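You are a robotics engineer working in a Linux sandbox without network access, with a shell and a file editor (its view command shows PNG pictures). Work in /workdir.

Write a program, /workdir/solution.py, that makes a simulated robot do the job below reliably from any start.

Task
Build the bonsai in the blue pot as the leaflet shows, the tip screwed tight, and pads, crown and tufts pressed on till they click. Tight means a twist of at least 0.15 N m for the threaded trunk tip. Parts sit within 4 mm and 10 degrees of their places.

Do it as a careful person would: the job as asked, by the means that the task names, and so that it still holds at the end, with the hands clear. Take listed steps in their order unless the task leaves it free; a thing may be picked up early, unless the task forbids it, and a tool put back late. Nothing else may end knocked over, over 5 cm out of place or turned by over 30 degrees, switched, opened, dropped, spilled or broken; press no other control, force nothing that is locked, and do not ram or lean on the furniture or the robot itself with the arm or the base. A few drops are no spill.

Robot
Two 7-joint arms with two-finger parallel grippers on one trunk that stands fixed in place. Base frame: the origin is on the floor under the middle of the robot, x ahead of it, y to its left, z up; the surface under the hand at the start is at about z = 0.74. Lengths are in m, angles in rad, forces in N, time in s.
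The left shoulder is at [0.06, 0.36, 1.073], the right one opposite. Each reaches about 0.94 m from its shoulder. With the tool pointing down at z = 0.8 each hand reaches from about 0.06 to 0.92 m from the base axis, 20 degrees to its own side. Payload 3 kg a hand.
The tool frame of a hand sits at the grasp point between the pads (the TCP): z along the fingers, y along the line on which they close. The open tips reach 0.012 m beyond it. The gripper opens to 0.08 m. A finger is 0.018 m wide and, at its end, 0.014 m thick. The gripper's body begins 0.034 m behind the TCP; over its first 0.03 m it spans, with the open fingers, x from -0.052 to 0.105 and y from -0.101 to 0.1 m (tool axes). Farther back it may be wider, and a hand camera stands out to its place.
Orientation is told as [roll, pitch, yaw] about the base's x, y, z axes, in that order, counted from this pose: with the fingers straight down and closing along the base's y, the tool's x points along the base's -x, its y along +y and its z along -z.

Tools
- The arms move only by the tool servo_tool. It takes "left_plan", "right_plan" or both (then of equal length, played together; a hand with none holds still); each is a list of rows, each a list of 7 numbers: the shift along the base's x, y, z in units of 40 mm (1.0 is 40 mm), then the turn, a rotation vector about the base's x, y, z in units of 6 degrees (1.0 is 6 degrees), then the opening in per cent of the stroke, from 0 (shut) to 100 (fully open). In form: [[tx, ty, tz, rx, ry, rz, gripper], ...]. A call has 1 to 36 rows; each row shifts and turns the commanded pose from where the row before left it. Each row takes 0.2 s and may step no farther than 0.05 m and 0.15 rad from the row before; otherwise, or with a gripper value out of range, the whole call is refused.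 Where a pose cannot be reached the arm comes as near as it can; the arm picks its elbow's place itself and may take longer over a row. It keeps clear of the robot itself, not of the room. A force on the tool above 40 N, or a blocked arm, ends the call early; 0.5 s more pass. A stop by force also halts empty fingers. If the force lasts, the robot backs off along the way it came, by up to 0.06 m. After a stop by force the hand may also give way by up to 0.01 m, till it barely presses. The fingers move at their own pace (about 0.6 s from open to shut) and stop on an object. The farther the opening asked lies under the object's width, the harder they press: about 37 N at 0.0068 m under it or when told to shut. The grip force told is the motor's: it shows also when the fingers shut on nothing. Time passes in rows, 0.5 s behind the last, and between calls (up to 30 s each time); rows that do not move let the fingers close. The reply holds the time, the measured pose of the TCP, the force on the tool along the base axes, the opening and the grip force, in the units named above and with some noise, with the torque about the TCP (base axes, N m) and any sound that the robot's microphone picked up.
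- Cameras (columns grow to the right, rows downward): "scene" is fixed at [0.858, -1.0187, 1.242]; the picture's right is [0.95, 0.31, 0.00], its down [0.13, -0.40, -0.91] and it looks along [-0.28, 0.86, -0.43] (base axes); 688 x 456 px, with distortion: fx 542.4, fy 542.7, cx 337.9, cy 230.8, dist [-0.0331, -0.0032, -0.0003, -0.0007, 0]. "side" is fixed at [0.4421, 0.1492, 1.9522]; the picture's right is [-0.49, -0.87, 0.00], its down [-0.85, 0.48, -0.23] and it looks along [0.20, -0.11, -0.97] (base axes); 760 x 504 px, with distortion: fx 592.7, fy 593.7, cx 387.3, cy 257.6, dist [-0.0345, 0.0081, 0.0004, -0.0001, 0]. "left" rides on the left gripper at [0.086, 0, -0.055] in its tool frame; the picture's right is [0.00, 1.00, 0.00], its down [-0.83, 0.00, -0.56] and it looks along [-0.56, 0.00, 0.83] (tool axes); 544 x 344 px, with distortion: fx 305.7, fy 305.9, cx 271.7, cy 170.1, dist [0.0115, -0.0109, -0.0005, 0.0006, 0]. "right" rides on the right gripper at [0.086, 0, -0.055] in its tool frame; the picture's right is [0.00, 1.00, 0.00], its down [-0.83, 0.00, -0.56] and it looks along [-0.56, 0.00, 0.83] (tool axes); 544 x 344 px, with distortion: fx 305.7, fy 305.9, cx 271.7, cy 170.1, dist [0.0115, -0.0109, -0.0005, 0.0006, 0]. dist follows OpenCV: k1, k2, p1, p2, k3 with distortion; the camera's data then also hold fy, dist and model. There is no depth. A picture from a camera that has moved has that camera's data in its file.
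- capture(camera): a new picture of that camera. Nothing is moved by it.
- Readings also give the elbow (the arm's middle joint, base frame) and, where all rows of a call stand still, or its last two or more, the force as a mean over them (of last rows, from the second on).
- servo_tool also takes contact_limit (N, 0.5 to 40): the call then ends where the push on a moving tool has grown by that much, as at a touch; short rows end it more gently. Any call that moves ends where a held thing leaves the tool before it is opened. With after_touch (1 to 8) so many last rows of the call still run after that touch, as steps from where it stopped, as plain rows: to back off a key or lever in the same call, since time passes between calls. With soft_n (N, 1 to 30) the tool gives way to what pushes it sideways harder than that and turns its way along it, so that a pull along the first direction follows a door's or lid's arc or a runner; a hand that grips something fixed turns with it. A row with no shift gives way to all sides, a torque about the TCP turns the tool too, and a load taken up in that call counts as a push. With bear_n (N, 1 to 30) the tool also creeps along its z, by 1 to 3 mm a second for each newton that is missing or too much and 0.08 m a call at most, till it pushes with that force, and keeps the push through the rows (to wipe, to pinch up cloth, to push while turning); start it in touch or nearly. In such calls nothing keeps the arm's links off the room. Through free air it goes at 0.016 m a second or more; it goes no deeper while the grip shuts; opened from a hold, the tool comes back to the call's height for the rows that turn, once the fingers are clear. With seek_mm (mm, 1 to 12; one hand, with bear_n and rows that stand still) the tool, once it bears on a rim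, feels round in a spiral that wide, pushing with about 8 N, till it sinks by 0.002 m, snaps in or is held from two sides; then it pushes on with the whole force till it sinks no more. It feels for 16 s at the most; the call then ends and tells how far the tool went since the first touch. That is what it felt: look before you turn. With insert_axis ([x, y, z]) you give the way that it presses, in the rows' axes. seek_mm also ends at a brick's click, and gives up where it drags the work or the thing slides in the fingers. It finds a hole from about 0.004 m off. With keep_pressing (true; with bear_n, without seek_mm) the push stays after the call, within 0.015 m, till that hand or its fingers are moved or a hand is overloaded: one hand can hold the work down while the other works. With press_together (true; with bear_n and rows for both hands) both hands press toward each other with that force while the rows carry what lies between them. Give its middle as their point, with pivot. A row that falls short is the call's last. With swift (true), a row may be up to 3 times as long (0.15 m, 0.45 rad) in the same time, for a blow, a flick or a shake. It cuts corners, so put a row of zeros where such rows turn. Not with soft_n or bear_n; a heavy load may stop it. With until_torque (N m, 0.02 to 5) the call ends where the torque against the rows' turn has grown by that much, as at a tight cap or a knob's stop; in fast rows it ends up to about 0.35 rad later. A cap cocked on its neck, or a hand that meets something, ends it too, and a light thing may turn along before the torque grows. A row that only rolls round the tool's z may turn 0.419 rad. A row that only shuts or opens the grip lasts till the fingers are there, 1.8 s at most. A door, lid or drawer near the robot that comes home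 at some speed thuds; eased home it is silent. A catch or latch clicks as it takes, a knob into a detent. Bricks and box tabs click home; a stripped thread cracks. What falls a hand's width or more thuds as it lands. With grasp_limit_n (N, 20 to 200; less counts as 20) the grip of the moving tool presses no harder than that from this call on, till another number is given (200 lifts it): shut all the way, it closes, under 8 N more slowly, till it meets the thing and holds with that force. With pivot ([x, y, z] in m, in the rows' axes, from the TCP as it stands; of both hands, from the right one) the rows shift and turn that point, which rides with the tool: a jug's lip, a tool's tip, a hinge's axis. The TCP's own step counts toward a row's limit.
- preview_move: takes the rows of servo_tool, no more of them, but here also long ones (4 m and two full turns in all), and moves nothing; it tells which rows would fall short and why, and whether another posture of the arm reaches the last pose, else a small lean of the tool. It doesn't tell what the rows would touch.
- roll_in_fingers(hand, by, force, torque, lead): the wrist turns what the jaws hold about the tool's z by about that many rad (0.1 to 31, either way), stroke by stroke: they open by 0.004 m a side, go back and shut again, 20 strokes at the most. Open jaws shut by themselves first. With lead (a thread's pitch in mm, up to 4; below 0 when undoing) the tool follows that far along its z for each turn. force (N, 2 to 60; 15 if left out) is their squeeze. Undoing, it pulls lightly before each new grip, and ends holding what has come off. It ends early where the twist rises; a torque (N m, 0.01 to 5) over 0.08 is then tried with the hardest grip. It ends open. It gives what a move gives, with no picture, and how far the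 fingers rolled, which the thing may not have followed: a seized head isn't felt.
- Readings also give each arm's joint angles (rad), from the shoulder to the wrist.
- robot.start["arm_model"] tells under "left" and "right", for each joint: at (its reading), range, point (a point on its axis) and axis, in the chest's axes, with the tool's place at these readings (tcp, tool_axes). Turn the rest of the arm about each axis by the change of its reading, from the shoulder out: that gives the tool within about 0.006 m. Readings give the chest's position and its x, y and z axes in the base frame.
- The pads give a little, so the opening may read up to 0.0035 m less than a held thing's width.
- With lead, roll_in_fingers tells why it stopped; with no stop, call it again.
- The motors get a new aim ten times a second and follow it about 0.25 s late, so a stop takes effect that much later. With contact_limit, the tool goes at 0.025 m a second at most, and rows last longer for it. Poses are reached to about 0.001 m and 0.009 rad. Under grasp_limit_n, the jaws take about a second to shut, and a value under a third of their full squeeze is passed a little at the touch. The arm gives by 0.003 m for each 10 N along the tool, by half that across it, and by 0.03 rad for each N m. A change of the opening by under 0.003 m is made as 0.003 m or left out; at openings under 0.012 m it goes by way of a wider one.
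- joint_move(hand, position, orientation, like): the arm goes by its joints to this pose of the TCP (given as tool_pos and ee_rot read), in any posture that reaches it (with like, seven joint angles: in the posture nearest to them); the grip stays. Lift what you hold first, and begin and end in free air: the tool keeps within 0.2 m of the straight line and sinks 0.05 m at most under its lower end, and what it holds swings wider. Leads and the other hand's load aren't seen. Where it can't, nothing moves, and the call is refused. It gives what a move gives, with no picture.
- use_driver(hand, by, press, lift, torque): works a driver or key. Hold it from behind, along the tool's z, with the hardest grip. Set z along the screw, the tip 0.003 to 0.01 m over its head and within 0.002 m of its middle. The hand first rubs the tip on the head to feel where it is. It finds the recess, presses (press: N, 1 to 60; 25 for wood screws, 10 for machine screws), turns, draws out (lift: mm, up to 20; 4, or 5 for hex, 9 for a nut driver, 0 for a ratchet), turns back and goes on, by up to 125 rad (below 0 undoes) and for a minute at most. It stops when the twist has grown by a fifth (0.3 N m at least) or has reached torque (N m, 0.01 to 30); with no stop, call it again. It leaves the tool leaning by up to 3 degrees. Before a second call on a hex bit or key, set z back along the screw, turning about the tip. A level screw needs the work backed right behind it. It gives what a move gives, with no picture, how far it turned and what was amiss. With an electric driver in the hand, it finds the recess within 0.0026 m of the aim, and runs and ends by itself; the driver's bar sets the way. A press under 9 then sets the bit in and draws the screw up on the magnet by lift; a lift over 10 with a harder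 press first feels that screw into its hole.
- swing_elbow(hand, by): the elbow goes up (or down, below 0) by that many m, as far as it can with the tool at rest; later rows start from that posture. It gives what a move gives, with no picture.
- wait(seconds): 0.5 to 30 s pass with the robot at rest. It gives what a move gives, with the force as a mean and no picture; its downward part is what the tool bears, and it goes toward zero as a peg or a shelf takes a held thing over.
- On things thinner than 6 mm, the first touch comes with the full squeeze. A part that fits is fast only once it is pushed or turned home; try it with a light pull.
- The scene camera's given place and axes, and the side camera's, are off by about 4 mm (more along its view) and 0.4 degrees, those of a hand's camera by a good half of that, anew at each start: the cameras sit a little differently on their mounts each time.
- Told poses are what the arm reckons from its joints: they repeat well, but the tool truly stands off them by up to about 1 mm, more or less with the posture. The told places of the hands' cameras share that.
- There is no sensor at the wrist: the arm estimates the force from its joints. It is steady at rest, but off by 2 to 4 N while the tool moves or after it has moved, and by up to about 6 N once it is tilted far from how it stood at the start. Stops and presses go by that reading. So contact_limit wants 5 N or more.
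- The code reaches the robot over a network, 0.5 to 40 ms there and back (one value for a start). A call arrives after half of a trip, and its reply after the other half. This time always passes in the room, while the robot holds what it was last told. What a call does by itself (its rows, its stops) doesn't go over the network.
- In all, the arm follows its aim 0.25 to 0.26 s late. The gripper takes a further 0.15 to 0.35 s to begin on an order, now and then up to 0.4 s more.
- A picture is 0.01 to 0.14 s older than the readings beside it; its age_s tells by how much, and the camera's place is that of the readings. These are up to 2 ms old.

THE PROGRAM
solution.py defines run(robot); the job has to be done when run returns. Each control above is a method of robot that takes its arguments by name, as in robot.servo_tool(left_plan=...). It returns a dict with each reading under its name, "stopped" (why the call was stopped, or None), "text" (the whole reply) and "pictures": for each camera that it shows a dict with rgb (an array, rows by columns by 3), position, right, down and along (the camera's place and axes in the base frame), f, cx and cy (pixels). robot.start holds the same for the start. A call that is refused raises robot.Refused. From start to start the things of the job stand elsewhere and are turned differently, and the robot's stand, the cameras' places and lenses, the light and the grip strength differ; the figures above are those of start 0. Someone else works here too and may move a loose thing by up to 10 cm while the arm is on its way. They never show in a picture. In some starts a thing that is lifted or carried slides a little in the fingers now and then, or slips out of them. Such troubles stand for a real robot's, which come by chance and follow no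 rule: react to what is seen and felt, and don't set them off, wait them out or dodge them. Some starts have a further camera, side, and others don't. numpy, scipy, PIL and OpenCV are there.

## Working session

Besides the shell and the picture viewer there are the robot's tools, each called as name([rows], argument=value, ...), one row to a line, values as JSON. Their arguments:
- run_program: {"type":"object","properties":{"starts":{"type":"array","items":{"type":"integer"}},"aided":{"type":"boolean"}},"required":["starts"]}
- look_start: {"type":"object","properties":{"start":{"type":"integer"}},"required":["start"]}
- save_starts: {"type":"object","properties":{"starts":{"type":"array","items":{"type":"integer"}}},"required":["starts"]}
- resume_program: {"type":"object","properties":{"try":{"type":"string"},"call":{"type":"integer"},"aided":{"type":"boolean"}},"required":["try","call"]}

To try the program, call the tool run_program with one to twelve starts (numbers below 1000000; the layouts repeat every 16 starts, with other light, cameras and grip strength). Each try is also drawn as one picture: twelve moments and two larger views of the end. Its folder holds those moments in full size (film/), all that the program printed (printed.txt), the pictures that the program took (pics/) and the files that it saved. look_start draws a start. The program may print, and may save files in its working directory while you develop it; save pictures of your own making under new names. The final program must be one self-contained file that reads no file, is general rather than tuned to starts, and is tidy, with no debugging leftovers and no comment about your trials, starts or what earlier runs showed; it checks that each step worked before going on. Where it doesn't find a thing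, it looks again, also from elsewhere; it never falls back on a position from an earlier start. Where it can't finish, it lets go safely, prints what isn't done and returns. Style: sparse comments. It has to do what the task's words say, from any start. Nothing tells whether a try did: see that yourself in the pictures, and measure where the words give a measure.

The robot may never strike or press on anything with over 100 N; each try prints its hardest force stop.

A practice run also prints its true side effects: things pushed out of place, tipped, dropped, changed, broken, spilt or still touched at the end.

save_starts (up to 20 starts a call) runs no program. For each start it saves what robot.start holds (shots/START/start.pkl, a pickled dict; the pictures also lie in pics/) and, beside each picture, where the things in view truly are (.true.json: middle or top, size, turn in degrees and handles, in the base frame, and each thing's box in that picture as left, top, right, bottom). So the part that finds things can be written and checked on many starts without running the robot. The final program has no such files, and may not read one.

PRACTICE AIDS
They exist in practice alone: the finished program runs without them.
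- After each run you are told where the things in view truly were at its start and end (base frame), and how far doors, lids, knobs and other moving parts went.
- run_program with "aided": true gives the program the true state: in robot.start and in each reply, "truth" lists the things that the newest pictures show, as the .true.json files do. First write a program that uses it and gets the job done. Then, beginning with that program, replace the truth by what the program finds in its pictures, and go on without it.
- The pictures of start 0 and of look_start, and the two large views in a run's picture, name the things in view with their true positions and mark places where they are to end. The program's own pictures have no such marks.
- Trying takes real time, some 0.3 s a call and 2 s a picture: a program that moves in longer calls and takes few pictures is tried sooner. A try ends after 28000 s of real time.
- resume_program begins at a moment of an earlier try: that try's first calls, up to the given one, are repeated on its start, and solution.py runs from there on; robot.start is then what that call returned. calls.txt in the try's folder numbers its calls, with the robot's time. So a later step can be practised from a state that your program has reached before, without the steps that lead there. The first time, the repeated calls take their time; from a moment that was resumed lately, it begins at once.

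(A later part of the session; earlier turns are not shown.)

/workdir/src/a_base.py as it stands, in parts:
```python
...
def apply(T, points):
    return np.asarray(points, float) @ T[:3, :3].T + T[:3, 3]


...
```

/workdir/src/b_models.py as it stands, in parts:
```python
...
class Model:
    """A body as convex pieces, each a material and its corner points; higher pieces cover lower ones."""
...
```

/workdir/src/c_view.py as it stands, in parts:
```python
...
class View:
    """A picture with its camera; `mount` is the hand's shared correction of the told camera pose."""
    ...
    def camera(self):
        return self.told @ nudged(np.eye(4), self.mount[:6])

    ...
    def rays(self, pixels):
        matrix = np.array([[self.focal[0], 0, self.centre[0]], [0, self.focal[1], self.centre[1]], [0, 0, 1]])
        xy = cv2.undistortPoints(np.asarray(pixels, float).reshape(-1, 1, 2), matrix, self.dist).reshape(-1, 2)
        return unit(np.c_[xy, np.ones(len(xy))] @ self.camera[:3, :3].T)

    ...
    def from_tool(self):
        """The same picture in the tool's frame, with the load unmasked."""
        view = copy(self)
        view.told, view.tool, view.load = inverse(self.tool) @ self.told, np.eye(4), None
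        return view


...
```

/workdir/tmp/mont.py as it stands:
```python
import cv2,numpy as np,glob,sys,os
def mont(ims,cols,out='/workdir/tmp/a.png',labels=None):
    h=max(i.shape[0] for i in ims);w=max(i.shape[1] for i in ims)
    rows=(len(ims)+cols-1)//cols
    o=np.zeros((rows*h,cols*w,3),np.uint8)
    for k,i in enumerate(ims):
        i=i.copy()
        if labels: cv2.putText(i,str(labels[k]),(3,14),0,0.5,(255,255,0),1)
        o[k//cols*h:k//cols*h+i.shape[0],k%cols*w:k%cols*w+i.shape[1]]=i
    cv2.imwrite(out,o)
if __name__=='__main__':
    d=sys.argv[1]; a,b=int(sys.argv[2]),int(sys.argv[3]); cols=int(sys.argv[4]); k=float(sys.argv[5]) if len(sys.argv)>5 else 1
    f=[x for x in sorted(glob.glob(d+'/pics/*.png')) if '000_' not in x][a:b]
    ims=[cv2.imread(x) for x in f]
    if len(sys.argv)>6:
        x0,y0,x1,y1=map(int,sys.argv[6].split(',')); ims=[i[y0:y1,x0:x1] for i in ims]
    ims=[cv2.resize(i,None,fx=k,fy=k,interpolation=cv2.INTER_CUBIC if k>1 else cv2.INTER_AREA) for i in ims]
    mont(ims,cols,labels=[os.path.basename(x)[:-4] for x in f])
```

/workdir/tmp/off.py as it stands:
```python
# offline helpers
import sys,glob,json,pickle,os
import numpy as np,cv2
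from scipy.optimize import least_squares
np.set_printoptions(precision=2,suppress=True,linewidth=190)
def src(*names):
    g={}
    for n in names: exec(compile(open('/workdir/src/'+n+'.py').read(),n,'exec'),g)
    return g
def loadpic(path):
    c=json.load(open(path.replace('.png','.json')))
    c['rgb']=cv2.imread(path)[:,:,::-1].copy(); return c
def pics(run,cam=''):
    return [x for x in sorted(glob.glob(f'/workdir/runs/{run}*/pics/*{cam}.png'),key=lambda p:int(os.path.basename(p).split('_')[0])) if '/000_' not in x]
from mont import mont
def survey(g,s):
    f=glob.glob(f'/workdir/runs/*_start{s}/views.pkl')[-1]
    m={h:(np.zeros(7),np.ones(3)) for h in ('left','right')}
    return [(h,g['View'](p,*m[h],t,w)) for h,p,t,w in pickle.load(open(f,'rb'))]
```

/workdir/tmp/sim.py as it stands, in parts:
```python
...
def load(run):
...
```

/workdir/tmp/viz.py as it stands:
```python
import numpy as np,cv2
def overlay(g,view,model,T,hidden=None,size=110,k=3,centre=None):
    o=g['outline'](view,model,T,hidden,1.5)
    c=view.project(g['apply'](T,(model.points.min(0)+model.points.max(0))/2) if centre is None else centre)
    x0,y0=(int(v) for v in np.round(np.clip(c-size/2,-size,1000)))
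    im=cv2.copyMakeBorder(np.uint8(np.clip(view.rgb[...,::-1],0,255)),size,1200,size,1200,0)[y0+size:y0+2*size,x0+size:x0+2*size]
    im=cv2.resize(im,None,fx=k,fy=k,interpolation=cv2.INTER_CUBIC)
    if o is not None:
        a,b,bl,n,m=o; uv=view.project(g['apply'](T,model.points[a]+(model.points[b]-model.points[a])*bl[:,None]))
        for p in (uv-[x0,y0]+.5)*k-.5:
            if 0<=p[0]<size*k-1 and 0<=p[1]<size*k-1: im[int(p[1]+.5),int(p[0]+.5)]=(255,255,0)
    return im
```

run_program(starts=[80,82,84,85,86,87,88,95])

```text
start 80: the program ran to its end; ended at 1512 s after 816 calls; force stops 0; side effects: none; picture: runs/034_start80/film.png
truly, at the start (base frame, m): glazed pot middle [0.72, -0.035, 0.839], turned -78.0 degrees; large rock middle [0.581, 0.051, 0.76], turned -60.0 degrees; medium rock middle [0.597, -0.028, 0.755], turned 109.0 degrees; small rock middle [0.511, -0.069, 0.753], turned -135.0 degrees; thickest trunk section middle [0.868, 0.169, 0.755], turned 86.0 degrees; thick trunk section middle [0.614, 0.353, 0.768], turned -4.0 degrees; medium trunk section middle [0.601, 0.156, 0.768], turned -91.0 degrees; thin trunk section middle [0.489, 0.243, 0.759], turned 76.0 degrees; thinnest trunk section middle [0.703, 0.189, 0.768], turned 4.0 degrees; blossom tuft middle [0.856, -0.023, 0.75], turned 152.0 degrees; blossom tuft middle [0.581, -0.191, 0.75], turned 3.0 degrees; foliage pad middle [0.683, -0.497, 0.75], turned 6.0 degrees; foliage pad middle [0.539, -0.296, 0.75], turned 144.0 degrees; foliage pad middle [0.563, -0.467, 0.75], turned 43.0 degrees; foliage pad middle [0.583, -0.094, 0.75], turned 0.0 degrees; foliage pad middle [0.788, -0.349, 0.75], turned 141.0 degrees
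truly, at the end (base frame, m): glazed pot middle [0.686, -0.053, 0.839], turned -99.0 degrees; large rock middle [0.643, -0.114, 0.797], turned 157.0 degrees; medium rock middle [0.703, -0.131, 0.792], turned -163.0 degrees; small rock middle [0.661, 0.023, 0.79], turned -158.0 degrees; thickest trunk section middle [0.713, -0.004, 0.817], turned -99.0 degrees; thick trunk section middle [0.702, -0.091, 0.843], turned -98.0 degrees; medium trunk section middle [0.733, -0.05, 0.869], turned -98.0 degrees; thin trunk section middle [0.708, -0.026, 0.895], turned -98.0 degrees; thinnest trunk section middle [0.698, -0.067, 0.921], turned -99.0 degrees; blossom tuft middle [0.652, -0.012, 0.796], turned 101.0 degrees; blossom tuft middle [0.643, -0.071, 0.796], turned 33.0 degrees; foliage pad middle [0.687, -0.098, 0.94], turned 106.0 degrees; foliage pad middle [0.724, -0.137, 0.862], turned 53.0 degrees; foliage pad middle [0.703, 0.009, 0.914], turned 147.0 degrees; foliage pad middle [0.666, -0.147, 0.862], turned 71.0 degrees; foliage pad middle [0.772, -0.084, 0.888], turned -65.0 degrees
large rock: the left arm met something
red section: the left arm met something
yellow section: the left arm met something
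The bonsai is built.

start 82: the program ran to its end; ended at 1139 s after 646 calls; force stops 0; side effects: none; picture: runs/034_start82/film.png
truly, at the start (base frame, m): glazed pot middle [0.698, -0.032, 0.839], turned -92.0 degrees; large rock middle [0.538, -0.022, 0.76], turned -117.0 degrees; medium rock middle [0.685, -0.384, 0.755], turned 52.0 degrees; small rock middle [0.652, -0.177, 0.753], turned -96.0 degrees; thickest trunk section middle [0.565, 0.248, 0.768], turned -178.0 degrees; thick trunk section middle [0.547, 0.37, 0.763], turned 162.0 degrees; medium trunk section middle [0.551, 0.156, 0.768], turned -91.0 degrees; thin trunk section middle [0.69, 0.422, 0.759], turned 166.0 degrees; thinnest trunk section middle [0.809, 0.194, 0.759], turned 125.0 degrees; blossom tuft middle [0.725, -0.25, 0.75], turned 101.0 degrees; blossom tuft middle [0.462, 0.26, 0.75], turned -176.0 degrees; foliage pad middle [0.829, -0.299, 0.75], turned -15.0 degrees; foliage pad middle [0.62, -0.301, 0.75], turned -10.0 degrees; foliage pad middle [0.78, -0.39, 0.75], turned 99.0 degrees; foliage pad middle [0.501, -0.102, 0.75], turned 80.0 degrees; foliage pad middle [0.576, -0.109, 0.75], turned -10.0 degrees
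truly, at the end (base frame, m): glazed pot middle [0.698, -0.032, 0.839], turned -92.0 degrees; large rock middle [0.662, -0.098, 0.797], turned 142.0 degrees; medium rock middle [0.724, -0.107, 0.792], turned -148.0 degrees; small rock middle [0.664, 0.04, 0.79], turned 126.0 degrees; thickest trunk section middle [0.719, 0.02, 0.817], turned -92.0 degrees; thick trunk section middle [0.719, -0.069, 0.843], turned -92.0 degrees; medium trunk section middle [0.745, -0.024, 0.869], turned -91.0 degrees; thin trunk section middle [0.717, -0.003, 0.895], turned -92.0 degrees; thinnest trunk section middle [0.712, -0.045, 0.921], turned -92.0 degrees; blossom tuft middle [0.657, -0.055, 0.796], turned 72.0 degrees; blossom tuft middle [0.66, 0.005, 0.796], turned 128.0 degrees; foliage pad middle [0.788, -0.053, 0.888], turned 84.0 degrees; foliage pad middle [0.746, -0.112, 0.862], turned -30.0 degrees; foliage pad middle [0.708, 0.032, 0.914], turned -141.0 degrees; foliage pad middle [0.692, 0.08, 0.836], turned 171.0 degrees; foliage pad middle [0.75, 0.062, 0.836], turned -112.0 degrees
The bonsai is built.

start 84: the program ran to its end; ended at 779 s after 461 calls; force stops 0; side effects: none; picture: runs/034_start84/film.png
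truly, at the start (base frame, m): glazed pot middle [0.745, 0.07, 0.839], turned -90.0 degrees; large rock middle [0.597, 0.145, 0.76], turned -84.0 degrees; medium rock middle [0.55, 0.09, 0.755], turned 71.0 degrees; small rock middle [0.639, -0.031, 0.753], turned -148.0 degrees; thickest trunk section middle [0.615, 0.348, 0.768], turned -178.0 degrees; thick trunk section middle [0.578, 0.54, 0.755], turned -3.0 degrees; medium trunk section middle [0.649, 0.233, 0.764], turned 179.0 degrees; thin trunk section middle [0.843, 0.405, 0.759], turned 83.0 degrees; thinnest trunk section middle [0.736, 0.533, 0.759], turned -144.0 degrees; blossom tuft middle [0.524, 0.167, 0.75], turned -66.0 degrees; blossom tuft middle [0.6, 0.029, 0.75], turned -100.0 degrees; foliage pad middle [0.539, -0.14, 0.75], turned 178.0 degrees; foliage pad middle [0.555, -0.054, 0.75], turned 125.0 degrees; foliage pad middle [0.667, -0.338, 0.75], turned -67.0 degrees; foliage pad middle [0.914, -0.23, 0.75], turned -69.0 degrees; foliage pad middle [0.835, -0.11, 0.75], turned -94.0 degrees
truly, at the end (base frame, m): glazed pot middle [0.715, 0.091, 0.839], turned -110.0 degrees; large rock middle [0.661, 0.039, 0.801], turned 118.0 degrees; medium rock middle [0.55, 0.09, 0.755], turned 71.0 degrees; small rock middle [0.639, -0.031, 0.753], turned -148.0 degrees; thickest trunk section middle [0.617, 0.349, 0.768], turned -178.0 degrees; thick trunk section middle [0.578, 0.54, 0.755], turned -3.0 degrees; medium trunk section middle [0.632, -0.101, 0.756], turned -88.0 degrees; thin trunk section middle [0.543, -0.233, 0.759], turned -150.0 degrees; thinnest trunk section middle [0.736, 0.533, 0.759], turned -144.0 degrees; blossom tuft middle [0.524, 0.167, 0.75], turned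 -66.0 degrees; blossom tuft middle [0.521, 0.013, 0.75], turned -169.0 degrees; foliage pad middle [0.539, -0.14, 0.75], turned 178.0 degrees; foliage pad middle [0.555, -0.054, 0.75], turned 125.0 degrees; foliage pad middle [0.667, -0.338, 0.75], turned -67.0 degrees; foliage pad middle [0.914, -0.23, 0.75], turned -69.0 degrees; foliage pad middle [0.835, -0.11, 0.75], turned -94.0 degrees
large rock: the large rock did not find its hollow
large rock: no large rock was found
large rock: no large rock was found
large rock: no large rock was found
Not done: large rock, medium rock, small rock, tuft, tuft, red section, yellow section, blue section, white section, orange section, tip, pad on the red section, pad on the red section, pad on the yellow section, pad on the yellow section, pad on the blue section, pad on the blue section, pad on the white section, pad on the orange section, crown on the tip

start 85: the program ran to its end; ended at 1336 s after 718 calls; force stops 0; side effects: none; picture: runs/034_start85/film.png
truly, at the start (base frame, m): glazed pot middle [0.663, -0.081, 0.839], turned -171.0 degrees; large rock middle [0.485, -0.114, 0.76], turned -110.0 degrees; medium rock middle [0.553, 0.073, 0.755], turned -115.0 degrees; small rock middle [0.411, -0.298, 0.753], turned 115.0 degrees; thickest trunk section middle [0.454, 0.267, 0.768], turned -176.0 degrees; thick trunk section middle [0.476, 0.41, 0.763], turned -160.0 degrees; medium trunk section middle [0.444, 0.174, 0.768], turned -89.0 degrees; thin trunk section middle [0.704, 0.231, 0.759], turned 109.0 degrees; thinnest trunk section middle [0.6, 0.191, 0.768], turned -105.0 degrees; blossom tuft middle [0.347, 0.046, 0.75], turned 97.0 degrees; blossom tuft middle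 [0.432, -0.054, 0.75], turned -45.0 degrees; foliage pad middle [0.389, -0.145, 0.75], turned -26.0 degrees; foliage pad middle [0.638, -0.376, 0.75], turned 14.0 degrees; foliage pad middle [0.411, -0.411, 0.75], turned 124.0 degrees; foliage pad middle [0.699, -0.25, 0.75], turned -5.0 degrees; foliage pad middle [0.604, -0.296, 0.75], turned 153.0 degrees
truly, at the end (base frame, m): glazed pot middle [0.659, -0.08, 0.839], turned -173.0 degrees; large rock middle [0.589, -0.054, 0.797], turned 42.0 degrees; medium rock middle [0.589, -0.118, 0.792], turned 101.0 degrees; small rock middle [0.726, -0.036, 0.79], turned -108.0 degrees; thickest trunk section middle [0.714, -0.092, 0.817], turned -172.0 degrees; thick trunk section middle [0.627, -0.109, 0.843], turned -169.0 degrees; medium trunk section middle [0.674, -0.125, 0.869], turned -173.0 degrees; thin trunk section middle [0.692, -0.094, 0.895], turned -172.0 degrees; thinnest trunk section middle [0.649, -0.096, 0.921], turned -173.0 degrees; blossom tuft middle [0.69, -0.036, 0.796], turned 147.0 degrees; blossom tuft middle [0.631, -0.043, 0.796], turned 113.0 degrees; foliage pad middle [0.652, -0.172, 0.888], turned -76.0 degrees; foliage pad middle [0.708, -0.161, 0.888], turned -56.0 degrees; foliage pad middle [0.724, -0.079, 0.914], turned 38.0 degrees; foliage pad middle [0.761, -0.116, 0.836], turned 104.0 degrees; foliage pad middle [0.769, -0.056, 0.836], turned 111.0 degrees
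pad on the yellow section: the pad on the yellow section did not click
pad on the white section: the pot is not where it was
The bonsai is built.

start 86: the program ran to its end; ended at 1300 s after 724 calls; force stops 0; side effects: none; picture: runs/034_start86/film.png
truly, at the start (base frame, m): glazed pot middle [0.736, 0.109, 0.839], turned 110.0 degrees; large rock middle [0.583, 0.181, 0.76], turned -73.0 degrees; medium rock middle [0.497, 0.022, 0.755], turned 107.0 degrees; small rock middle [0.545, 0.093, 0.753], turned -73.0 degrees; thickest trunk section middle [0.565, 0.398, 0.768], turned -178.0 degrees; thick trunk section middle [0.564, 0.503, 0.768], turned -4.0 degrees; medium trunk section middle [0.551, 0.306, 0.768], turned -91.0 degrees; thin trunk section middle [0.768, 0.547, 0.759], turned 55.0 degrees; thinnest trunk section middle [0.809, 0.435, 0.759], turned -15.0 degrees; blossom tuft middle [0.52, 0.223, 0.75], turned 87.0 degrees; blossom tuft middle [0.456, 0.382, 0.75], turned -158.0 degrees; foliage pad middle [0.789, -0.124, 0.75], turned -119.0 degrees; foliage pad middle [0.593, -0.104, 0.75], turned -72.0 degrees; foliage pad middle [0.499, -0.348, 0.75], turned -53.0 degrees; foliage pad middle [0.669, -0.215, 0.75], turned 132.0 degrees; foliage pad middle [0.872, -0.224, 0.75], turned 98.0 degrees
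truly, at the end (base frame, m): glazed pot middle [0.73, 0.107, 0.839], turned 107.0 degrees; large rock middle [0.743, 0.181, 0.797], turned -38.0 degrees; medium rock middle [0.682, 0.168, 0.792], turned -159.0 degrees; small rock middle [0.785, 0.049, 0.79], turned 96.0 degrees; thickest trunk section middle [0.728, 0.05, 0.817], turned 108.0 degrees; thick trunk section middle [0.699, 0.135, 0.843], turned 106.0 degrees; medium trunk section middle [0.689, 0.083, 0.869], turned 110.0 degrees; thin trunk section middle [0.722, 0.073, 0.895], turned 107.0 degrees; thinnest trunk section middle [0.712, 0.114, 0.921], turned 109.0 degrees; blossom tuft middle [0.761, 0.142, 0.796], turned 84.0 degrees; blossom tuft middle [0.779, 0.085, 0.796], turned 169.0 degrees; foliage pad middle [0.773, 0.003, 0.836], turned 141.0 degrees; foliage pad middle [0.709, 0.2, 0.862], turned -13.0 degrees; foliage pad middle [0.708, 0.146, 0.94], turned 172.0 degrees; foliage pad middle [0.661, 0.167, 0.862], turned -39.0 degrees; foliage pad middle [0.638, 0.095, 0.888], turned 138.0 degrees
red section: the red has shifted in the fingers
pad on the orange section: the right arm met something
pad on the orange section: the right arm met something
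The bonsai is built.

start 87: the program ran to its end; ended at 1197 s after 659 calls; force stops 0; side effects: none; picture: runs/034_start87/film.png
truly, at the start (base frame, m): glazed pot middle [0.591, 0.015, 0.839], turned -89.0 degrees; large rock middle [0.396, 0.103, 0.76], turned -67.0 degrees; medium rock middle [0.449, 0.036, 0.755], turned -103.0 degrees; small rock middle [0.444, -0.059, 0.753], turned -47.0 degrees; thickest trunk section middle [0.446, 0.329, 0.768], turned -176.0 degrees; thick trunk section middle [0.419, 0.521, 0.759], turned 131.0 degrees; medium trunk section middle [0.415, 0.209, 0.767], turned -94.0 degrees; thin trunk section middle [0.678, 0.39, 0.759], turned 104.0 degrees; thinnest trunk section middle [0.539, 0.241, 0.768], turned 7.0 degrees; blossom tuft middle [0.385, -0.054, 0.75], turned -159.0 degrees; blossom tuft middle [0.754, 0.061, 0.75], turned 133.0 degrees; foliage pad middle [0.382, 0.023, 0.75], turned -76.0 degrees; foliage pad middle [0.411, -0.137, 0.75], turned -92.0 degrees; foliage pad middle [0.585, -0.2, 0.75], turned 57.0 degrees; foliage pad middle [0.748, -0.184, 0.75], turned 63.0 degrees; foliage pad middle [0.395, -0.392, 0.75], turned -96.0 degrees
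truly, at the end (base frame, m): glazed pot middle [0.593, 0.015, 0.839], turned -89.0 degrees; large rock middle [0.558, -0.051, 0.797], turned 38.0 degrees; medium rock middle [0.622, -0.058, 0.792], turned 11.0 degrees; small rock middle [0.555, 0.086, 0.79], turned -116.0 degrees; thickest trunk section middle [0.611, 0.069, 0.817], turned -89.0 degrees; thick trunk section middle [0.615, -0.02, 0.843], turned -89.0 degrees; medium trunk section middle [0.639, 0.026, 0.869], turned -88.0 degrees; thin trunk section middle [0.61, 0.046, 0.895], turned -89.0 degrees; thinnest trunk section middle [0.607, 0.003, 0.921], turned -89.0 degrees; blossom tuft middle [0.552, 0.05, 0.796], turned -99.0 degrees; blossom tuft middle [0.553, -0.01, 0.796], turned -40.0 degrees; foliage pad middle [0.639, 0.112, 0.836], turned 45.0 degrees; foliage pad middle [0.589, -0.081, 0.862], turned -33.0 degrees; foliage pad middle [0.58, 0.127, 0.836], turned 138.0 degrees; foliage pad middle [0.644, -0.062, 0.862], turned -27.0 degrees; foliage pad middle [0.602, -0.029, 0.94], turned 154.0 degrees
The bonsai is built.

start 88: the program ran to its end; ended at 1164 s after 644 calls; force stops 0; side effects: none; picture: runs/034_start88/film.png
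truly, at the start (base frame, m): glazed pot middle [0.591, -0.021, 0.839], turned -82.0 degrees; large rock middle [0.406, -0.022, 0.76], turned -90.0 degrees; medium rock middle [0.35, 0.11, 0.755], turned -67.0 degrees; small rock middle [0.775, -0.316, 0.753], turned 42.0 degrees; thickest trunk section middle [0.383, 0.336, 0.761], turned 146.0 degrees; thick trunk section middle [0.403, 0.527, 0.755], turned 119.0 degrees; medium trunk section middle [0.491, 0.195, 0.767], turned 62.0 degrees; thin trunk section middle [0.549, 0.401, 0.768], turned 116.0 degrees; thinnest trunk section middle [0.712, -0.021, 0.759], turned 96.0 degrees; blossom tuft middle [0.443, 0.098, 0.75], turned -75.0 degrees; blossom tuft middle [0.381, -0.11, 0.75], turned 72.0 degrees; foliage pad middle [0.47, -0.278, 0.75], turned -78.0 degrees; foliage pad middle [0.489, -0.453, 0.75], turned 149.0 degrees; foliage pad middle [0.407, -0.359, 0.75], turned 90.0 degrees; foliage pad middle [0.489, -0.204, 0.75], turned -93.0 degrees; foliage pad middle [0.448, -0.117, 0.75], turned -150.0 degrees
truly, at the end (base frame, m): glazed pot middle [0.592, -0.021, 0.839], turned -82.0 degrees; large rock middle [0.568, -0.091, 0.797], turned -166.0 degrees; medium rock middle [0.63, -0.09, 0.792], turned -62.0 degrees; small rock middle [0.545, 0.046, 0.79], turned 87.0 degrees; thickest trunk section middle [0.603, 0.034, 0.817], turned -82.0 degrees; thick trunk section middle [0.618, -0.053, 0.843], turned -82.0 degrees; medium trunk section middle [0.636, -0.004, 0.869], turned -80.0 degrees; thin trunk section middle [0.605, 0.012, 0.895], turned -82.0 degrees; thinnest trunk section middle [0.607, -0.031, 0.921], turned -82.0 degrees; blossom tuft middle [0.555, -0.05, 0.796], turned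 -115.0 degrees; blossom tuft middle [0.547, 0.009, 0.796], turned 13.0 degrees; foliage pad middle [0.684, -0.024, 0.888], turned 153.0 degrees; foliage pad middle [0.606, -0.063, 0.94], turned -71.0 degrees; foliage pad middle [0.59, 0.044, 0.914], turned -160.0 degrees; foliage pad middle [0.599, -0.116, 0.862], turned -93.0 degrees; foliage pad middle [0.626, 0.081, 0.836], turned 129.0 degrees
The bonsai is built.

start 95: the program ran to its end; ended at 707 s after 408 calls; force stops 0; side effects: none; picture: runs/034_start95/film.png
truly, at the start (base frame, m): glazed pot middle [0.645, 0.02, 0.839], turned -90.0 degrees; large rock middle [0.466, -0.048, 0.76], turned -95.0 degrees; medium rock middle [0.478, -0.109, 0.755], turned 139.0 degrees; small rock middle [0.545, 0.113, 0.753], turned -102.0 degrees; thickest trunk section middle [0.475, 0.285, 0.767], turned -152.0 degrees; thick trunk section middle [0.615, 0.377, 0.764], turned -106.0 degrees; medium trunk section middle [0.451, 0.161, 0.76], turned -83.0 degrees; thin trunk section middle [0.891, 0.11, 0.759], turned -69.0 degrees; thinnest trunk section middle [0.63, 0.2, 0.768], turned -25.0 degrees; blossom tuft middle [0.521, 0.039, 0.75], turned -14.0 degrees; blossom tuft middle [0.551, -0.211, 0.75], turned -55.0 degrees; foliage pad middle [0.778, -0.3, 0.75], turned -176.0 degrees; foliage pad middle [0.638, -0.218, 0.75], turned -175.0 degrees; foliage pad middle [0.596, -0.308, 0.75], turned -149.0 degrees; foliage pad middle [0.778, 0.073, 0.75], turned 83.0 degrees; foliage pad middle [0.553, -0.455, 0.75], turned -149.0 degrees
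truly, at the end (base frame, m): glazed pot middle [0.645, 0.02, 0.839], turned -90.0 degrees; large rock middle [0.61, -0.044, 0.797], turned -11.0 degrees; medium rock middle [0.675, -0.054, 0.792], turned -101.0 degrees; small rock middle [0.609, 0.092, 0.79], turned -151.0 degrees; thickest trunk section middle [0.475, 0.284, 0.767], turned -154.0 degrees; thick trunk section middle [0.615, 0.377, 0.764], turned -106.0 degrees; medium trunk section middle [0.449, 0.163, 0.759], turned -84.0 degrees; thin trunk section middle [0.444, 0.073, 0.759], turned 120.0 degrees; thinnest trunk section middle [0.63, 0.2, 0.768], turned -25.0 degrees; blossom tuft middle [0.605, -0.004, 0.796], turned 46.0 degrees; blossom tuft middle [0.605, 0.056, 0.796], turned 34.0 degrees; foliage pad middle [0.778, -0.3, 0.75], turned -176.0 degrees; foliage pad middle [0.638, -0.218, 0.75], turned -175.0 degrees; foliage pad middle [0.596, -0.308, 0.75], turned -149.0 degrees; foliage pad middle [0.467, -0.201, 0.75], turned 163.0 degrees; foliage pad middle [0.553, -0.455, 0.75], turned -149.0 degrees
red section: the fingers met something beside the red
red section: the fingers met something beside the red
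red section: the fingers met something beside the red
red section: the fingers met something beside the red
Not done: red section, yellow section, blue section, white section, orange section, tip, pad on the red section, pad on the red section, pad on the yellow section, pad on the yellow section, pad on the blue section, pad on the blue section, pad on the white section, pad on the orange section, crown on the tip
```

```bash
cd /workdir/runs; cat > ../tmp/tr.sh <<'E'
#!/bin/bash
# tr.sh run [n]: context of troubles
grep -B${2:-5} '^!!!' /workdir/runs/$1/log.txt | grep -v '^--' | sed 's/; the commanded pose is now the measured one//; s/| heard None //; s/  */ /g' | cut -c1-${3:-230} | grep -v 'Not done\|is built'
E
chmod +x ../tmp/tr.sh; echo 80; ../tmp/tr.sh 034_start80 3 | head -14; echo 95; ../tmp/tr.sh 034_start95 4 | head -11; echo 86; ../tmp/tr.sh 034_start86 5 | head -18
```

```text
80
[260|47|c128] part [29] [-0.5 0.3 2.9]mm [-0.2 0. -0. ]deg share 0.91 n397 last 0.91 n397
[264|47|c132] part [29, 30] [-0.9 0.3 -1.1]mm [-0.9 -0. 0.3]deg share 0.77 n912 last 0.83 n514
[270|47|c138] left stopped: stopped in row 5 (left hand): the held thing left the tool F [-1.3, -0.5, -1.2] w 0.0 z 0.8017 []
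!!! large rock: the left arm met something
[636|127|c352] part [85] [ 1.8 -0.6 -0.5]mm [-0.1 0.8 -0.9]deg share 0.76 n211 last 0.76 n211
[639|127|c356] part [85, 86] [-0.4 0.2 -0. ]mm [-0.3 -0.5 0.2]deg share 0.76 n475 last 0.95 n261
[645|127|c361] left stopped: stopped in row 5 (left hand): the held thing left the tool F [-0.7, 2.2, -0.8] w 0.0009 z 0.7998 []
!!! red section: the left arm met something
[737|139|c418] part [104] [ 0.3 -0.1 0.9]mm [ 0.2 -0.1 -0.2]deg share 0.93 n356 last 0.93 n356
[739|140|c421] part [104, 105] [-0.2 0.3 0.2]mm [-0.6 0.2 0. ]deg share 0.85 n867 last 0.90 n511
[746|140|c428] left stopped: stopped in row 6 (left hand): the held thing left the tool F [-3.9, 0.5, -1.6] w 0.0 z 0.8122 []
!!! yellow section: the left arm met something
[1506|202|c814] >> confirm 
[1506|202|c815] pot [188] [-0.5 -1.8 -0.3]mm [-0. -0. -0.1]deg share 0.76 n160 last 0.76 n160
95
[496|104|c277] plan red left cost 1.97 lean -41 w 41 at [ 0. 0. 11.] drop 33 from [442.4 271.7 770.3] z[-0.58, -0.33, -0.74] h-152.8 to [662.3 37.3 819.1] z[-0.0, -0.66, -0.75] h-90.2
[506|105|c281] elbow 3 right [-0.2, -0.85, -0.19, 2.77, -0.15, 1.22, -0.27] [-0.2, -0.85, -0.19, 2.77, -0.15, 1.22, -0.28]
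[510|105|c283] part [65] [-0.2 0.3 1.7]mm [ 0.6 0.6 -0.9]deg share 0.69 n238 last 0.69 n238
[513|105|c287] part [65, 66] [ 0.3 -0. -0.6]mm [0. 0.1 0.2]deg share 0.77 n511 last 0.85 n274
!!! red section: the fingers met something beside the red
[553|117|c318] plan red left cost 1.98 lean -41 w 41 at [ 0. 0. 11.] drop 33 from [442.7 271.8 769.8] z[-0.59, -0.32, -0.74] h-153.0 to [662.4 37.8 819.1] z[0.0, -0.65, -0.76] h-89.9
[570|117|c322] elbow 3 right [-0.17, -0.86, -0.22, 2.77, -0.17, 1.23, -0.26] [-0.17, -0.86, -0.22, 2.77, -0.18, 1.23, -0.26]
[573|117|c324] part [79] [-0.6 0.2 1.6]mm [ 0.7 0.8 -0.7]deg share 0.71 n241 last 0.71 n241
[575|117|c326] part [79, 80] [0.2 0.2 0.1]mm [-0.1 0.2 0. ]deg share 0.76 n520 last 0.86 n276
!!! red section: the fingers met something beside the red
[617|128|c359] == 5 red section
86
[331|85|c187] part [49, 50] [-0.3 -0. 0.5]mm [-0.1 0.3 0. ]deg share 0.89 n828 last 0.90 n452
[340|85|c194] took red w 0.0385 grip 36.2
[344|86|c196] held [51] [-1. -0.4 0.3]mm [ 0.5 -0.5 0. ]deg share 0.99 n143 last 0.99 n143
[344|86|c196] pot [51] [ 0.4 0.4 -0.5]mm [0. 0. 0.2]deg share 0.94 n391 last 0.94 n391
[347|86|c200] held [52] [ 1.1 -0.5 -2.4]mm [-0.2 -0.7 -0.1]deg share 0.23 n141 last 0.23 n141
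!!! red section: the red has shifted in the fingers
[1070|140|c576] == 18 pad on the orange section
[1070|143|c576] plan pad right cost 0.99 lean 22 w 52 at [0. 0. 7.5] drop 0 from [ 498. -350.3 756.9] z[-0.07, 0.37, -0.93] h-80.0 to [708. 143.8 946.4] z[0.13, 0.35, -0.93] h-110.0
[1077|143|c578] part [131] [ 1.8 -1.2 -0. ]mm [ 0. 0. -0.]deg share 0.99 n124 last 0.99 n124
[1080|143|c582] part [131, 132] [ 0.2 -0. -0.1]mm [-0. 0. -0.]deg share 0.99 n271 last 0.99 n146
[1086|143|c587] right stopped: stopped in row 6 (right hand): the held thing left the tool F [-0.1, 3.1, -1.2] w 0.0385 z 0.7972 []
!!! pad on the orange section: the right arm met something
[1145|152|c627] part [145] [ 1.3 -1.1 -0.1]mm [-0. -0. 0.]deg share 1.00 n122 last 1.00 n122
[1149|152|c630] part [145, 146] [ 0.2 -0.3 -0.1]mm [-0. 0. 0.]deg share 1.00 n261 last 1.00 n147
[1158|152|c637] took pad w 0.0486 grip 36.3
[1158|152|c638] right stopped: stopped in row 13 (right hand): the held thing left the tool | heard thud F [0.0, 2.2, -2.5] w 0.0 z 0.9224 []
[1161|152|c638] travel right [ -1.4 -254.9 -142.6]mm [-1.1 1.3 16.5]deg ik [0.6, 0.78, 0.03, 1.02, 0.23, 1.04, -0.69] real [0.14, 0.56, 0.19, 1.71, 0.34, 0.8, -1.44]
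!!! pad on the orange section: the right arm met something
```

```bash
cd /workdir/runs; sed -n '/== 0 large/,/loose/p' 034_start84/log.txt | sed 's/; the commanded pose is now the measured one//; s/| heard None //; s/  */ /g' | cut -c1-210 | head -48; echo; ../tmp/tr.sh 034_start85 9 | head -22; grep -h elbow 034*/log.txt | awk '{print $3,$4}' | sort | uniq -c
```

```text
[437|125|c237] == 0 large rock
[437|133|c237] plan large rock left cost 0.58 lean -8 w 36 at [0. 0. 7.5] drop 0 from [599.8 148.4 768.3] z[0.14, -0.03, -0.99] h-10.6 to [662.3 41. 805.1] z[-0.13, -0.04, -0.99] h-164.3
[461|133|c241] elbow 3 right [-0.24, -0.85, -0.16, 2.77, -0.12, 1.22, -0.3] [-0.24, -0.85, -0.16, 2.77, -0.12, 1.22, -0.3]
[468|133|c243] part [67] [-3.7 -4.8 0.1]mm [-0. -0. 0.]deg share 0.76 n68 last 0.76 n68
[470|134|c246] part [67, 68] [ 0.2 -0.2 -0. ]mm [ 0. 0. -0.]deg share 0.85 n169 last 0.90 n101
[478|134|c253] held [69] [1.3 0.6 0. ]mm [ 0. -0.2 -0. ]deg share 0.94 n85 last 0.94 n85
[480|134|c254] took large rock w 0.0326 grip 23.3
[492|136|c258] elbow 2 left [0.91, 0.66, -0.56, 1.51, 0.44, 1.2, 0.5] [0.56, 0.59, -0.12, 1.52, 0.16, 1.14, 0.66]
[493|136|c260] held [70] [-2.3 -0.6 0.8]mm [-0.3 -0.8 -0. ]deg share 0.86 n84 last 0.86 n84
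[493|136|c260] pot [70] [-0.9 -0.4 -0.5]mm [ 0. -0. 0.1]deg share 0.96 n598 last 0.96 n598
[496|136|c263] held [71] [ 2.7 0.6 -2.6]mm [-0.1 0.7 -0. ]deg share 0.86 n74 last 0.86 n74
[496|136|c263] pot [70, 71] [-0.5 0. -0.6]mm [ 0.1 -0. 0. ]deg share 0.92 n1206 last 0.93 n607
[501|136|c269] lowered to 8.8 (asked -3) off [-0.7 -0.3 8.8]mm [-0.1 0.1 0.2]deg F [0.0, 0.3, 0.1] w 0.0323
[506|136|c274] lowered to 7.6 (asked -3) off [-2. -0.7 7.6]mm [ 0.2 -0.1 0.1]deg F [-2.4, 0.6, -1.2] w 0.0323
[509|136|c278] lowered to 10.0 (asked -3) off [ 2.3 1. 10. ]mm [-0.2 0.2 0.1]deg F [-2.1, 0.4, -0.8] w 0.0323
[512|136|c281] lowered to 9.5 (asked -3) off [ 0.6 -2.1 9.5]mm [ 0.2 -0.1 0.1]deg F [-1.4, 1.2, -0.3] w 0.0323
[515|136|c284] lowered to 8.4 (asked -3) off [-0.5 1.8 8.4]mm [-0.2 0.3 0. ]deg F [-0.3, -0.1, 0.5] w 0.0323
[519|136|c289] lowered to 4.9 (asked -3) off [-3.5 -1.9 4.9]mm [ 0.2 -0.1 -0. ]deg F [-3.0, -1.5, 0.8] w 0.032
[524|136|c294] lowered to 8.3 (asked -3) off [-1.8 -2.1 8.3]mm [-0.1 0.3 -0. ]deg F [-0.1, -0.2, 0.1] w 0.032
[526|136|c297] lowered to 10.5 (asked -3) off [ 1.4 -3.2 10.5]mm [-0. -0.4 -0. ]deg F [0.9, 0.6, -0.6] w 0.032
[529|136|c300] lowered to 10.4 (asked -3) off [ 2.9 -1.7 10.4]mm [ 0.2 -0.1 -0. ]deg F [0.4, -0.2, 0.2] w 0.032
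[532|136|c303] lowered to 10.1 (asked -3) off [ 3.5 0.6 10.1]mm [-0.1 0.3 -0.1]deg F [0.1, 0.8, 0.7] w 0.032
[535|136|c306] lowered to 8.8 (asked -3) off [0.9 3.2 8.8]mm [ 0.3 -0.1 -0. ]deg F [-0.8, 0.9, 1.3] w 0.032
[538|136|c309] lowered to 8.5 (asked -3) off [-0.1 2.1 8.5]mm [-0.1 0.2 -0. ]deg F [-0.4, 0.6, 1.1] w 0.032
[542|136|c314] lowered to 8.3 (asked -3) off [-2.5 1. 8.3]mm [ 0.2 -0.2 -0. ]deg F [0.1, -2.5, 0.1] w 0.032
[545|136|c317] lowered to 5.5 (asked -3) off [-4.2 -1.4 5.5]mm [-0.3 0. -0.1]deg F [1.4, -1.5, -0.7] w 0.032
[549|136|c321] lowered to 5.8 (asked -3) off [-4.6 -3.4 5.8]mm [ 0.1 0. -0. ]deg F [-2.5, 0.8, -0.4] w 0.032
[553|136|c325] lowered to 11.0 (asked -3) off [-0.9 -4.4 11. ]mm [ 0.1 -0.1 -0. ]deg F [-2.0, 1.6, -1.2] w 0.032
[556|136|c329] lowered to 11.4 (asked -3) off [ 1.3 -4.7 11.4]mm [ 0.1 -0.1 -0. ]deg F [-1.6, 2.4, 0.5] w 0.032
[560|136|c333] lowered to 11.4 (asked -3) off [ 3.4 -3.4 11.4]mm [ 0.1 0. -0. ]deg F [-1.8, 1.9, 0.7] w 0.032
[563|136|c337] lowered to 11.1 (asked -3) off [ 5.2 -1.4 11.1]mm [-0.2 -0.1 0. ]deg F [-0.3, 2.7, 1.0] w 0.032
[567|136|c342] lowered to 10.8 (asked -3) off [ 5. 1.6 10.8]mm [-0.2 -0.1 0. ]deg F [-0.6, 2.0, 0.4] w 0.032
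[570|136|c345] lowered to 10.2 (asked -3) off [ 3.4 3.4 10.2]mm [0.4 0. 0. ]deg F [-1.7, 1.4, 1.7] w 0.032
[573|136|c349] lowered to 9.3 (asked -3) off [1.6 3.9 9.3]mm [-0.2 0.1 0. ]deg F [-2.1, 1.2, 0.7] w 0.032
[578|136|c354] lowered to 10.0 (asked -3) off [-0.9 5. 10. ]mm [-0.2 0.1 0. ]deg F [-0.1, 0.9, 0.2] w 0.032
[581|136|c357] lowered to 9.7 (asked -3) off [-2.8 3.3 9.7]mm [ 0.2 -0.4 -0. ]deg F [0.9, 0.0, -0.2] w 0.0317
[584|136|c360] lowered to 9.8 (asked -3) off [-4.8 1.7 9.8]mm [0.2 0.4 0.1]deg F [1.4, 0.6, -0.5] w 0.0317
!!! large rock: the large rock did not find its hollow
[611|139|c370] elbow 3 left [0.2, -0.41, -0.31, 2.4, -0.14, 1.52, -0.03] [0.2, -0.4, -0.31, 2.4, -0.14, 1.52, -0.03]
[628|139|c385] elbow 3 left [0.05, -0.92, -0.41, 2.76, -0.33, 1.27, -0.1] [-0.21, -0.86, -0.18, 2.77, -0.15, 1.22, -0.28]
[640|146|c397] pot [715.9 91.4 742. ] z[-0.0, -0.0, 1.0] h-109.9 mounts [array([-1.9, 1.3, 1.7, 0.9, 5. , -4.1, -2.8]), array([-0.2, 0.3, 2.9, -2.2, -3.4, -1.1, -1.6])]
[640|146|c397] loose 19 [('crown', 633, -220, 0), ('pad', 665, -338, 0), ('pad', 543, -358, 0), ('pad', 793, -423, 0), ('pad', 555, -53, 0), ('pad', 833, -110, 0), ('pad', 910, -230, 0), ('pad', 725, -130, 0), 
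[640|160|c397] == 0 large rock
!!! large rock: no large rock was found
[666|160|c401] elbow 3 right [-0.22, -0.86, -0.18, 2.77, -0.14, 1.22, -0.29] [-0.22, -0.85, -0.18, 2.77, -0.14, 1.23, -0.29]
[685|160|c417] elbow 3 left [-0.18, -0.86, -0.21, 2.77, -0.17, 1.22, -0.26] [-0.18, -0.86, -0.21, 2.77, -0.17, 1.22, -0.26]
[697|167|c429] pot [715.8 91.8 742.2] z[-0.01, -0.0, 1.0] h-109.9 mounts [array([-1.9, 1.3, 1.7, 0.9, 5. , -4.1, -2.8]), array([-0.2, 0.3, 2.9, -2.2, -3.4, -1.1, -1.6])]
[697|167|c429] loose 19 [('crown', 630, -220, 0), ('pad', 665, -338, 0), ('pad', 555, -53, 0), ('pad', 793, -423, 0), ('pad', 543, -358, 0), ('pad', 725, -130, 0), ('pad', 833, -110, 0), ('pad', 913, -230, 0), 

[884|124|c445] pot [94] [-0.4 -0.2 0.1]mm [-0. 0. -0.6]deg share 0.54 n508 last 0.54 n508
[884|124|c445] built [94] [-0.5 -0. 0.1]mm [-0. -0. -0.8]deg share 0.18 n188 last 0.18 n188
[887|124|c449] held [95] [-0.1 0. -0.1]mm [ 0. 0.4 -0. ]deg share 1.00 n93 last 1.00 n93
[887|124|c449] pot [94, 95] [ 0.2 -0.1 0.5]mm [-0.1 0.1 -0. ]deg share 0.53 n1215 last 0.51 n703
[887|124|c449] built [94, 95] [-0.2 0.1 0.1]mm [ 0. 0. -0.9]deg share 0.15 n448 last 0.15 n264
[891|124|c451] lowered to 8.6 (asked -2) off [1. 0.1 8.6]mm [-0.2 0. -0.3]deg F [3.0, 0.1, -0.1] w 0.049
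[913|124|c452] pressed 19 seek 6 off [-14.8 9.8 -51. ]mm [-0.3 -1.8 -0.3]deg F [1.0, 0.7, 9.7] w 0.0488
[914|124|c453] pressed 24 seek 0 off [-16. 9.7 -53.1]mm [-0.1 -1.5 0.1]deg F [-7.3, -4.2, 23.4] w 0.0488
[916|124|c454] pressed 29 seek 0 off [-17. 9.9 -57.2]mm [ 0.5 -1.8 0.5]deg F [-12.3, -4.1, 26.5] w 0.0488
!!! pad on the yellow section: the pad on the yellow section did not click
[1134|147|c582] plan pad right cost 0.83 lean -0 w 52 at [0. 0. 5.] drop 0 from [ 410. -410. 753.6] z[0.0, 0.0, -1.0] h-100.0 to [724.3 -81.2 917.1] z[-0.0, 0.0, -1.0] h-140.0
[1141|148|c585] part [128] [ 1.2 -1.2 0. ]mm [ 0. -0. -0.]deg share 1.00 n101 last 1.00 n101
[1143|148|c587] part [128, 129] [ 0.1 -0.2 -0. ]mm [ 0. -0. 0.]deg share 1.00 n237 last 0.99 n136
[1153|148|c596] took pad w 0.049 grip 30.2
[1158|149|c598] held [130] [0.2 0.3 0.3]mm [ 0. 0.3 -0. ]deg share 1.00 n90 last 1.00 n90
[1158|149|c598] pot [130] [-0.2 0.6 -0.1]mm [-0. -0. -0.1]deg share 0.48 n359 last 0.48 n359
[1158|149|c598] built [130] [0.3 0.3 0.2]mm [-0. -0. 1.]deg share 0.37 n62 last 0.37 n62
[1161|149|c601] held [131] [ 0.3 0.2 -0. ]mm [ 0.1 -0.2 -0. ]deg share 0.92 n93 last 0.92 n93
[1161|149|c601] pot [130, 131] [ 0.4 0. -0.1]mm [-0. -0. 0.1]deg share 0.44 n790 last 0.39 n431
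!!! pad on the white section: the pot is not where it was
[1317|164|c706] pot [156, 157] [-0. 0.2 -0.1]mm [-0. 0. -0.]deg share 0.84 n584 last 0.86 n311
[1317|164|c706] built [156, 157] [ 0.1 -0.2 0.1]mm [ 0.1 0. -0.1]deg share 0.64 n50 last 0.86 n21
     12 2 left
     10 2 right
     47 3 left
     58 3 right
```

```bash
cd /workdir/tmp; cat > ov.py <<'E'
# ov.py size k cols run [tag:]n ... : overlay the last fit (with that tag) that ends with view n
from off import *
from viz import overlay
g=src('a_base','b_models','c_view','d_arm','e_hand','f_find','g_bench','h_plan'); globals().update(g)
def views(run):
    D=pickle.load(open(glob.glob(f'/workdir/runs/{run}*/dev.pkl')[-1],'rb')); P=pics(run); V=D['views']
    P=P[len(P)-len(V):]
    def get(n):
        h,meta,*rest=V[n]; meta=dict(meta); meta['rgb']=cv2.imread(P[n-1])[:,:,::-1]; v=View(meta,*rest); v.n=n; return v
    return get,D['fits']
def model(pts,pieces):
    m=Model.__new__(Model); m.points,m.pieces=pts.astype(float),pieces; return m
if __name__=='__main__':
  ims=[];lab=[]; size=int(sys.argv[1]); k=int(sys.argv[2]); cols=int(sys.argv[3])
  for a in sys.argv[4:]:
    if 'start' in a: get,fits=views(a); continue
    t,_,n=a.rpartition(':'); n=int(n); v=get(n)
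    if t=='raw': ims.append(np.uint8(v.rgb[...,::-1])); lab.append(a); continue
    tag,ns,pts,pieces,start,T=[f for f in fits if f[1][-1]==n and (not t or f[0]==t)][-1]
    v=v.from_tool() if tag=='held' else v
    if size: ims.append(overlay(g,v,model(pts,pieces),T,None,size,k,apply(T,[0,0,.015])))
    else: ims.append(overlay(g,v,model(pts,pieces),T,None,544,k,v.camera[:3,3]+v.rays([[272,272]])[0])[:344*k])
    lab.append(f'{tag} {n}')
  mont(ims,cols,labels=lab)
E
python3 ov.py 0 1 3 034_start84 part:68 held:69 held:70 034_start85 built:94 built:95 pot:131 034_start86 held:51 held:52 034_start95 part:66
```

```text
(no output)
```

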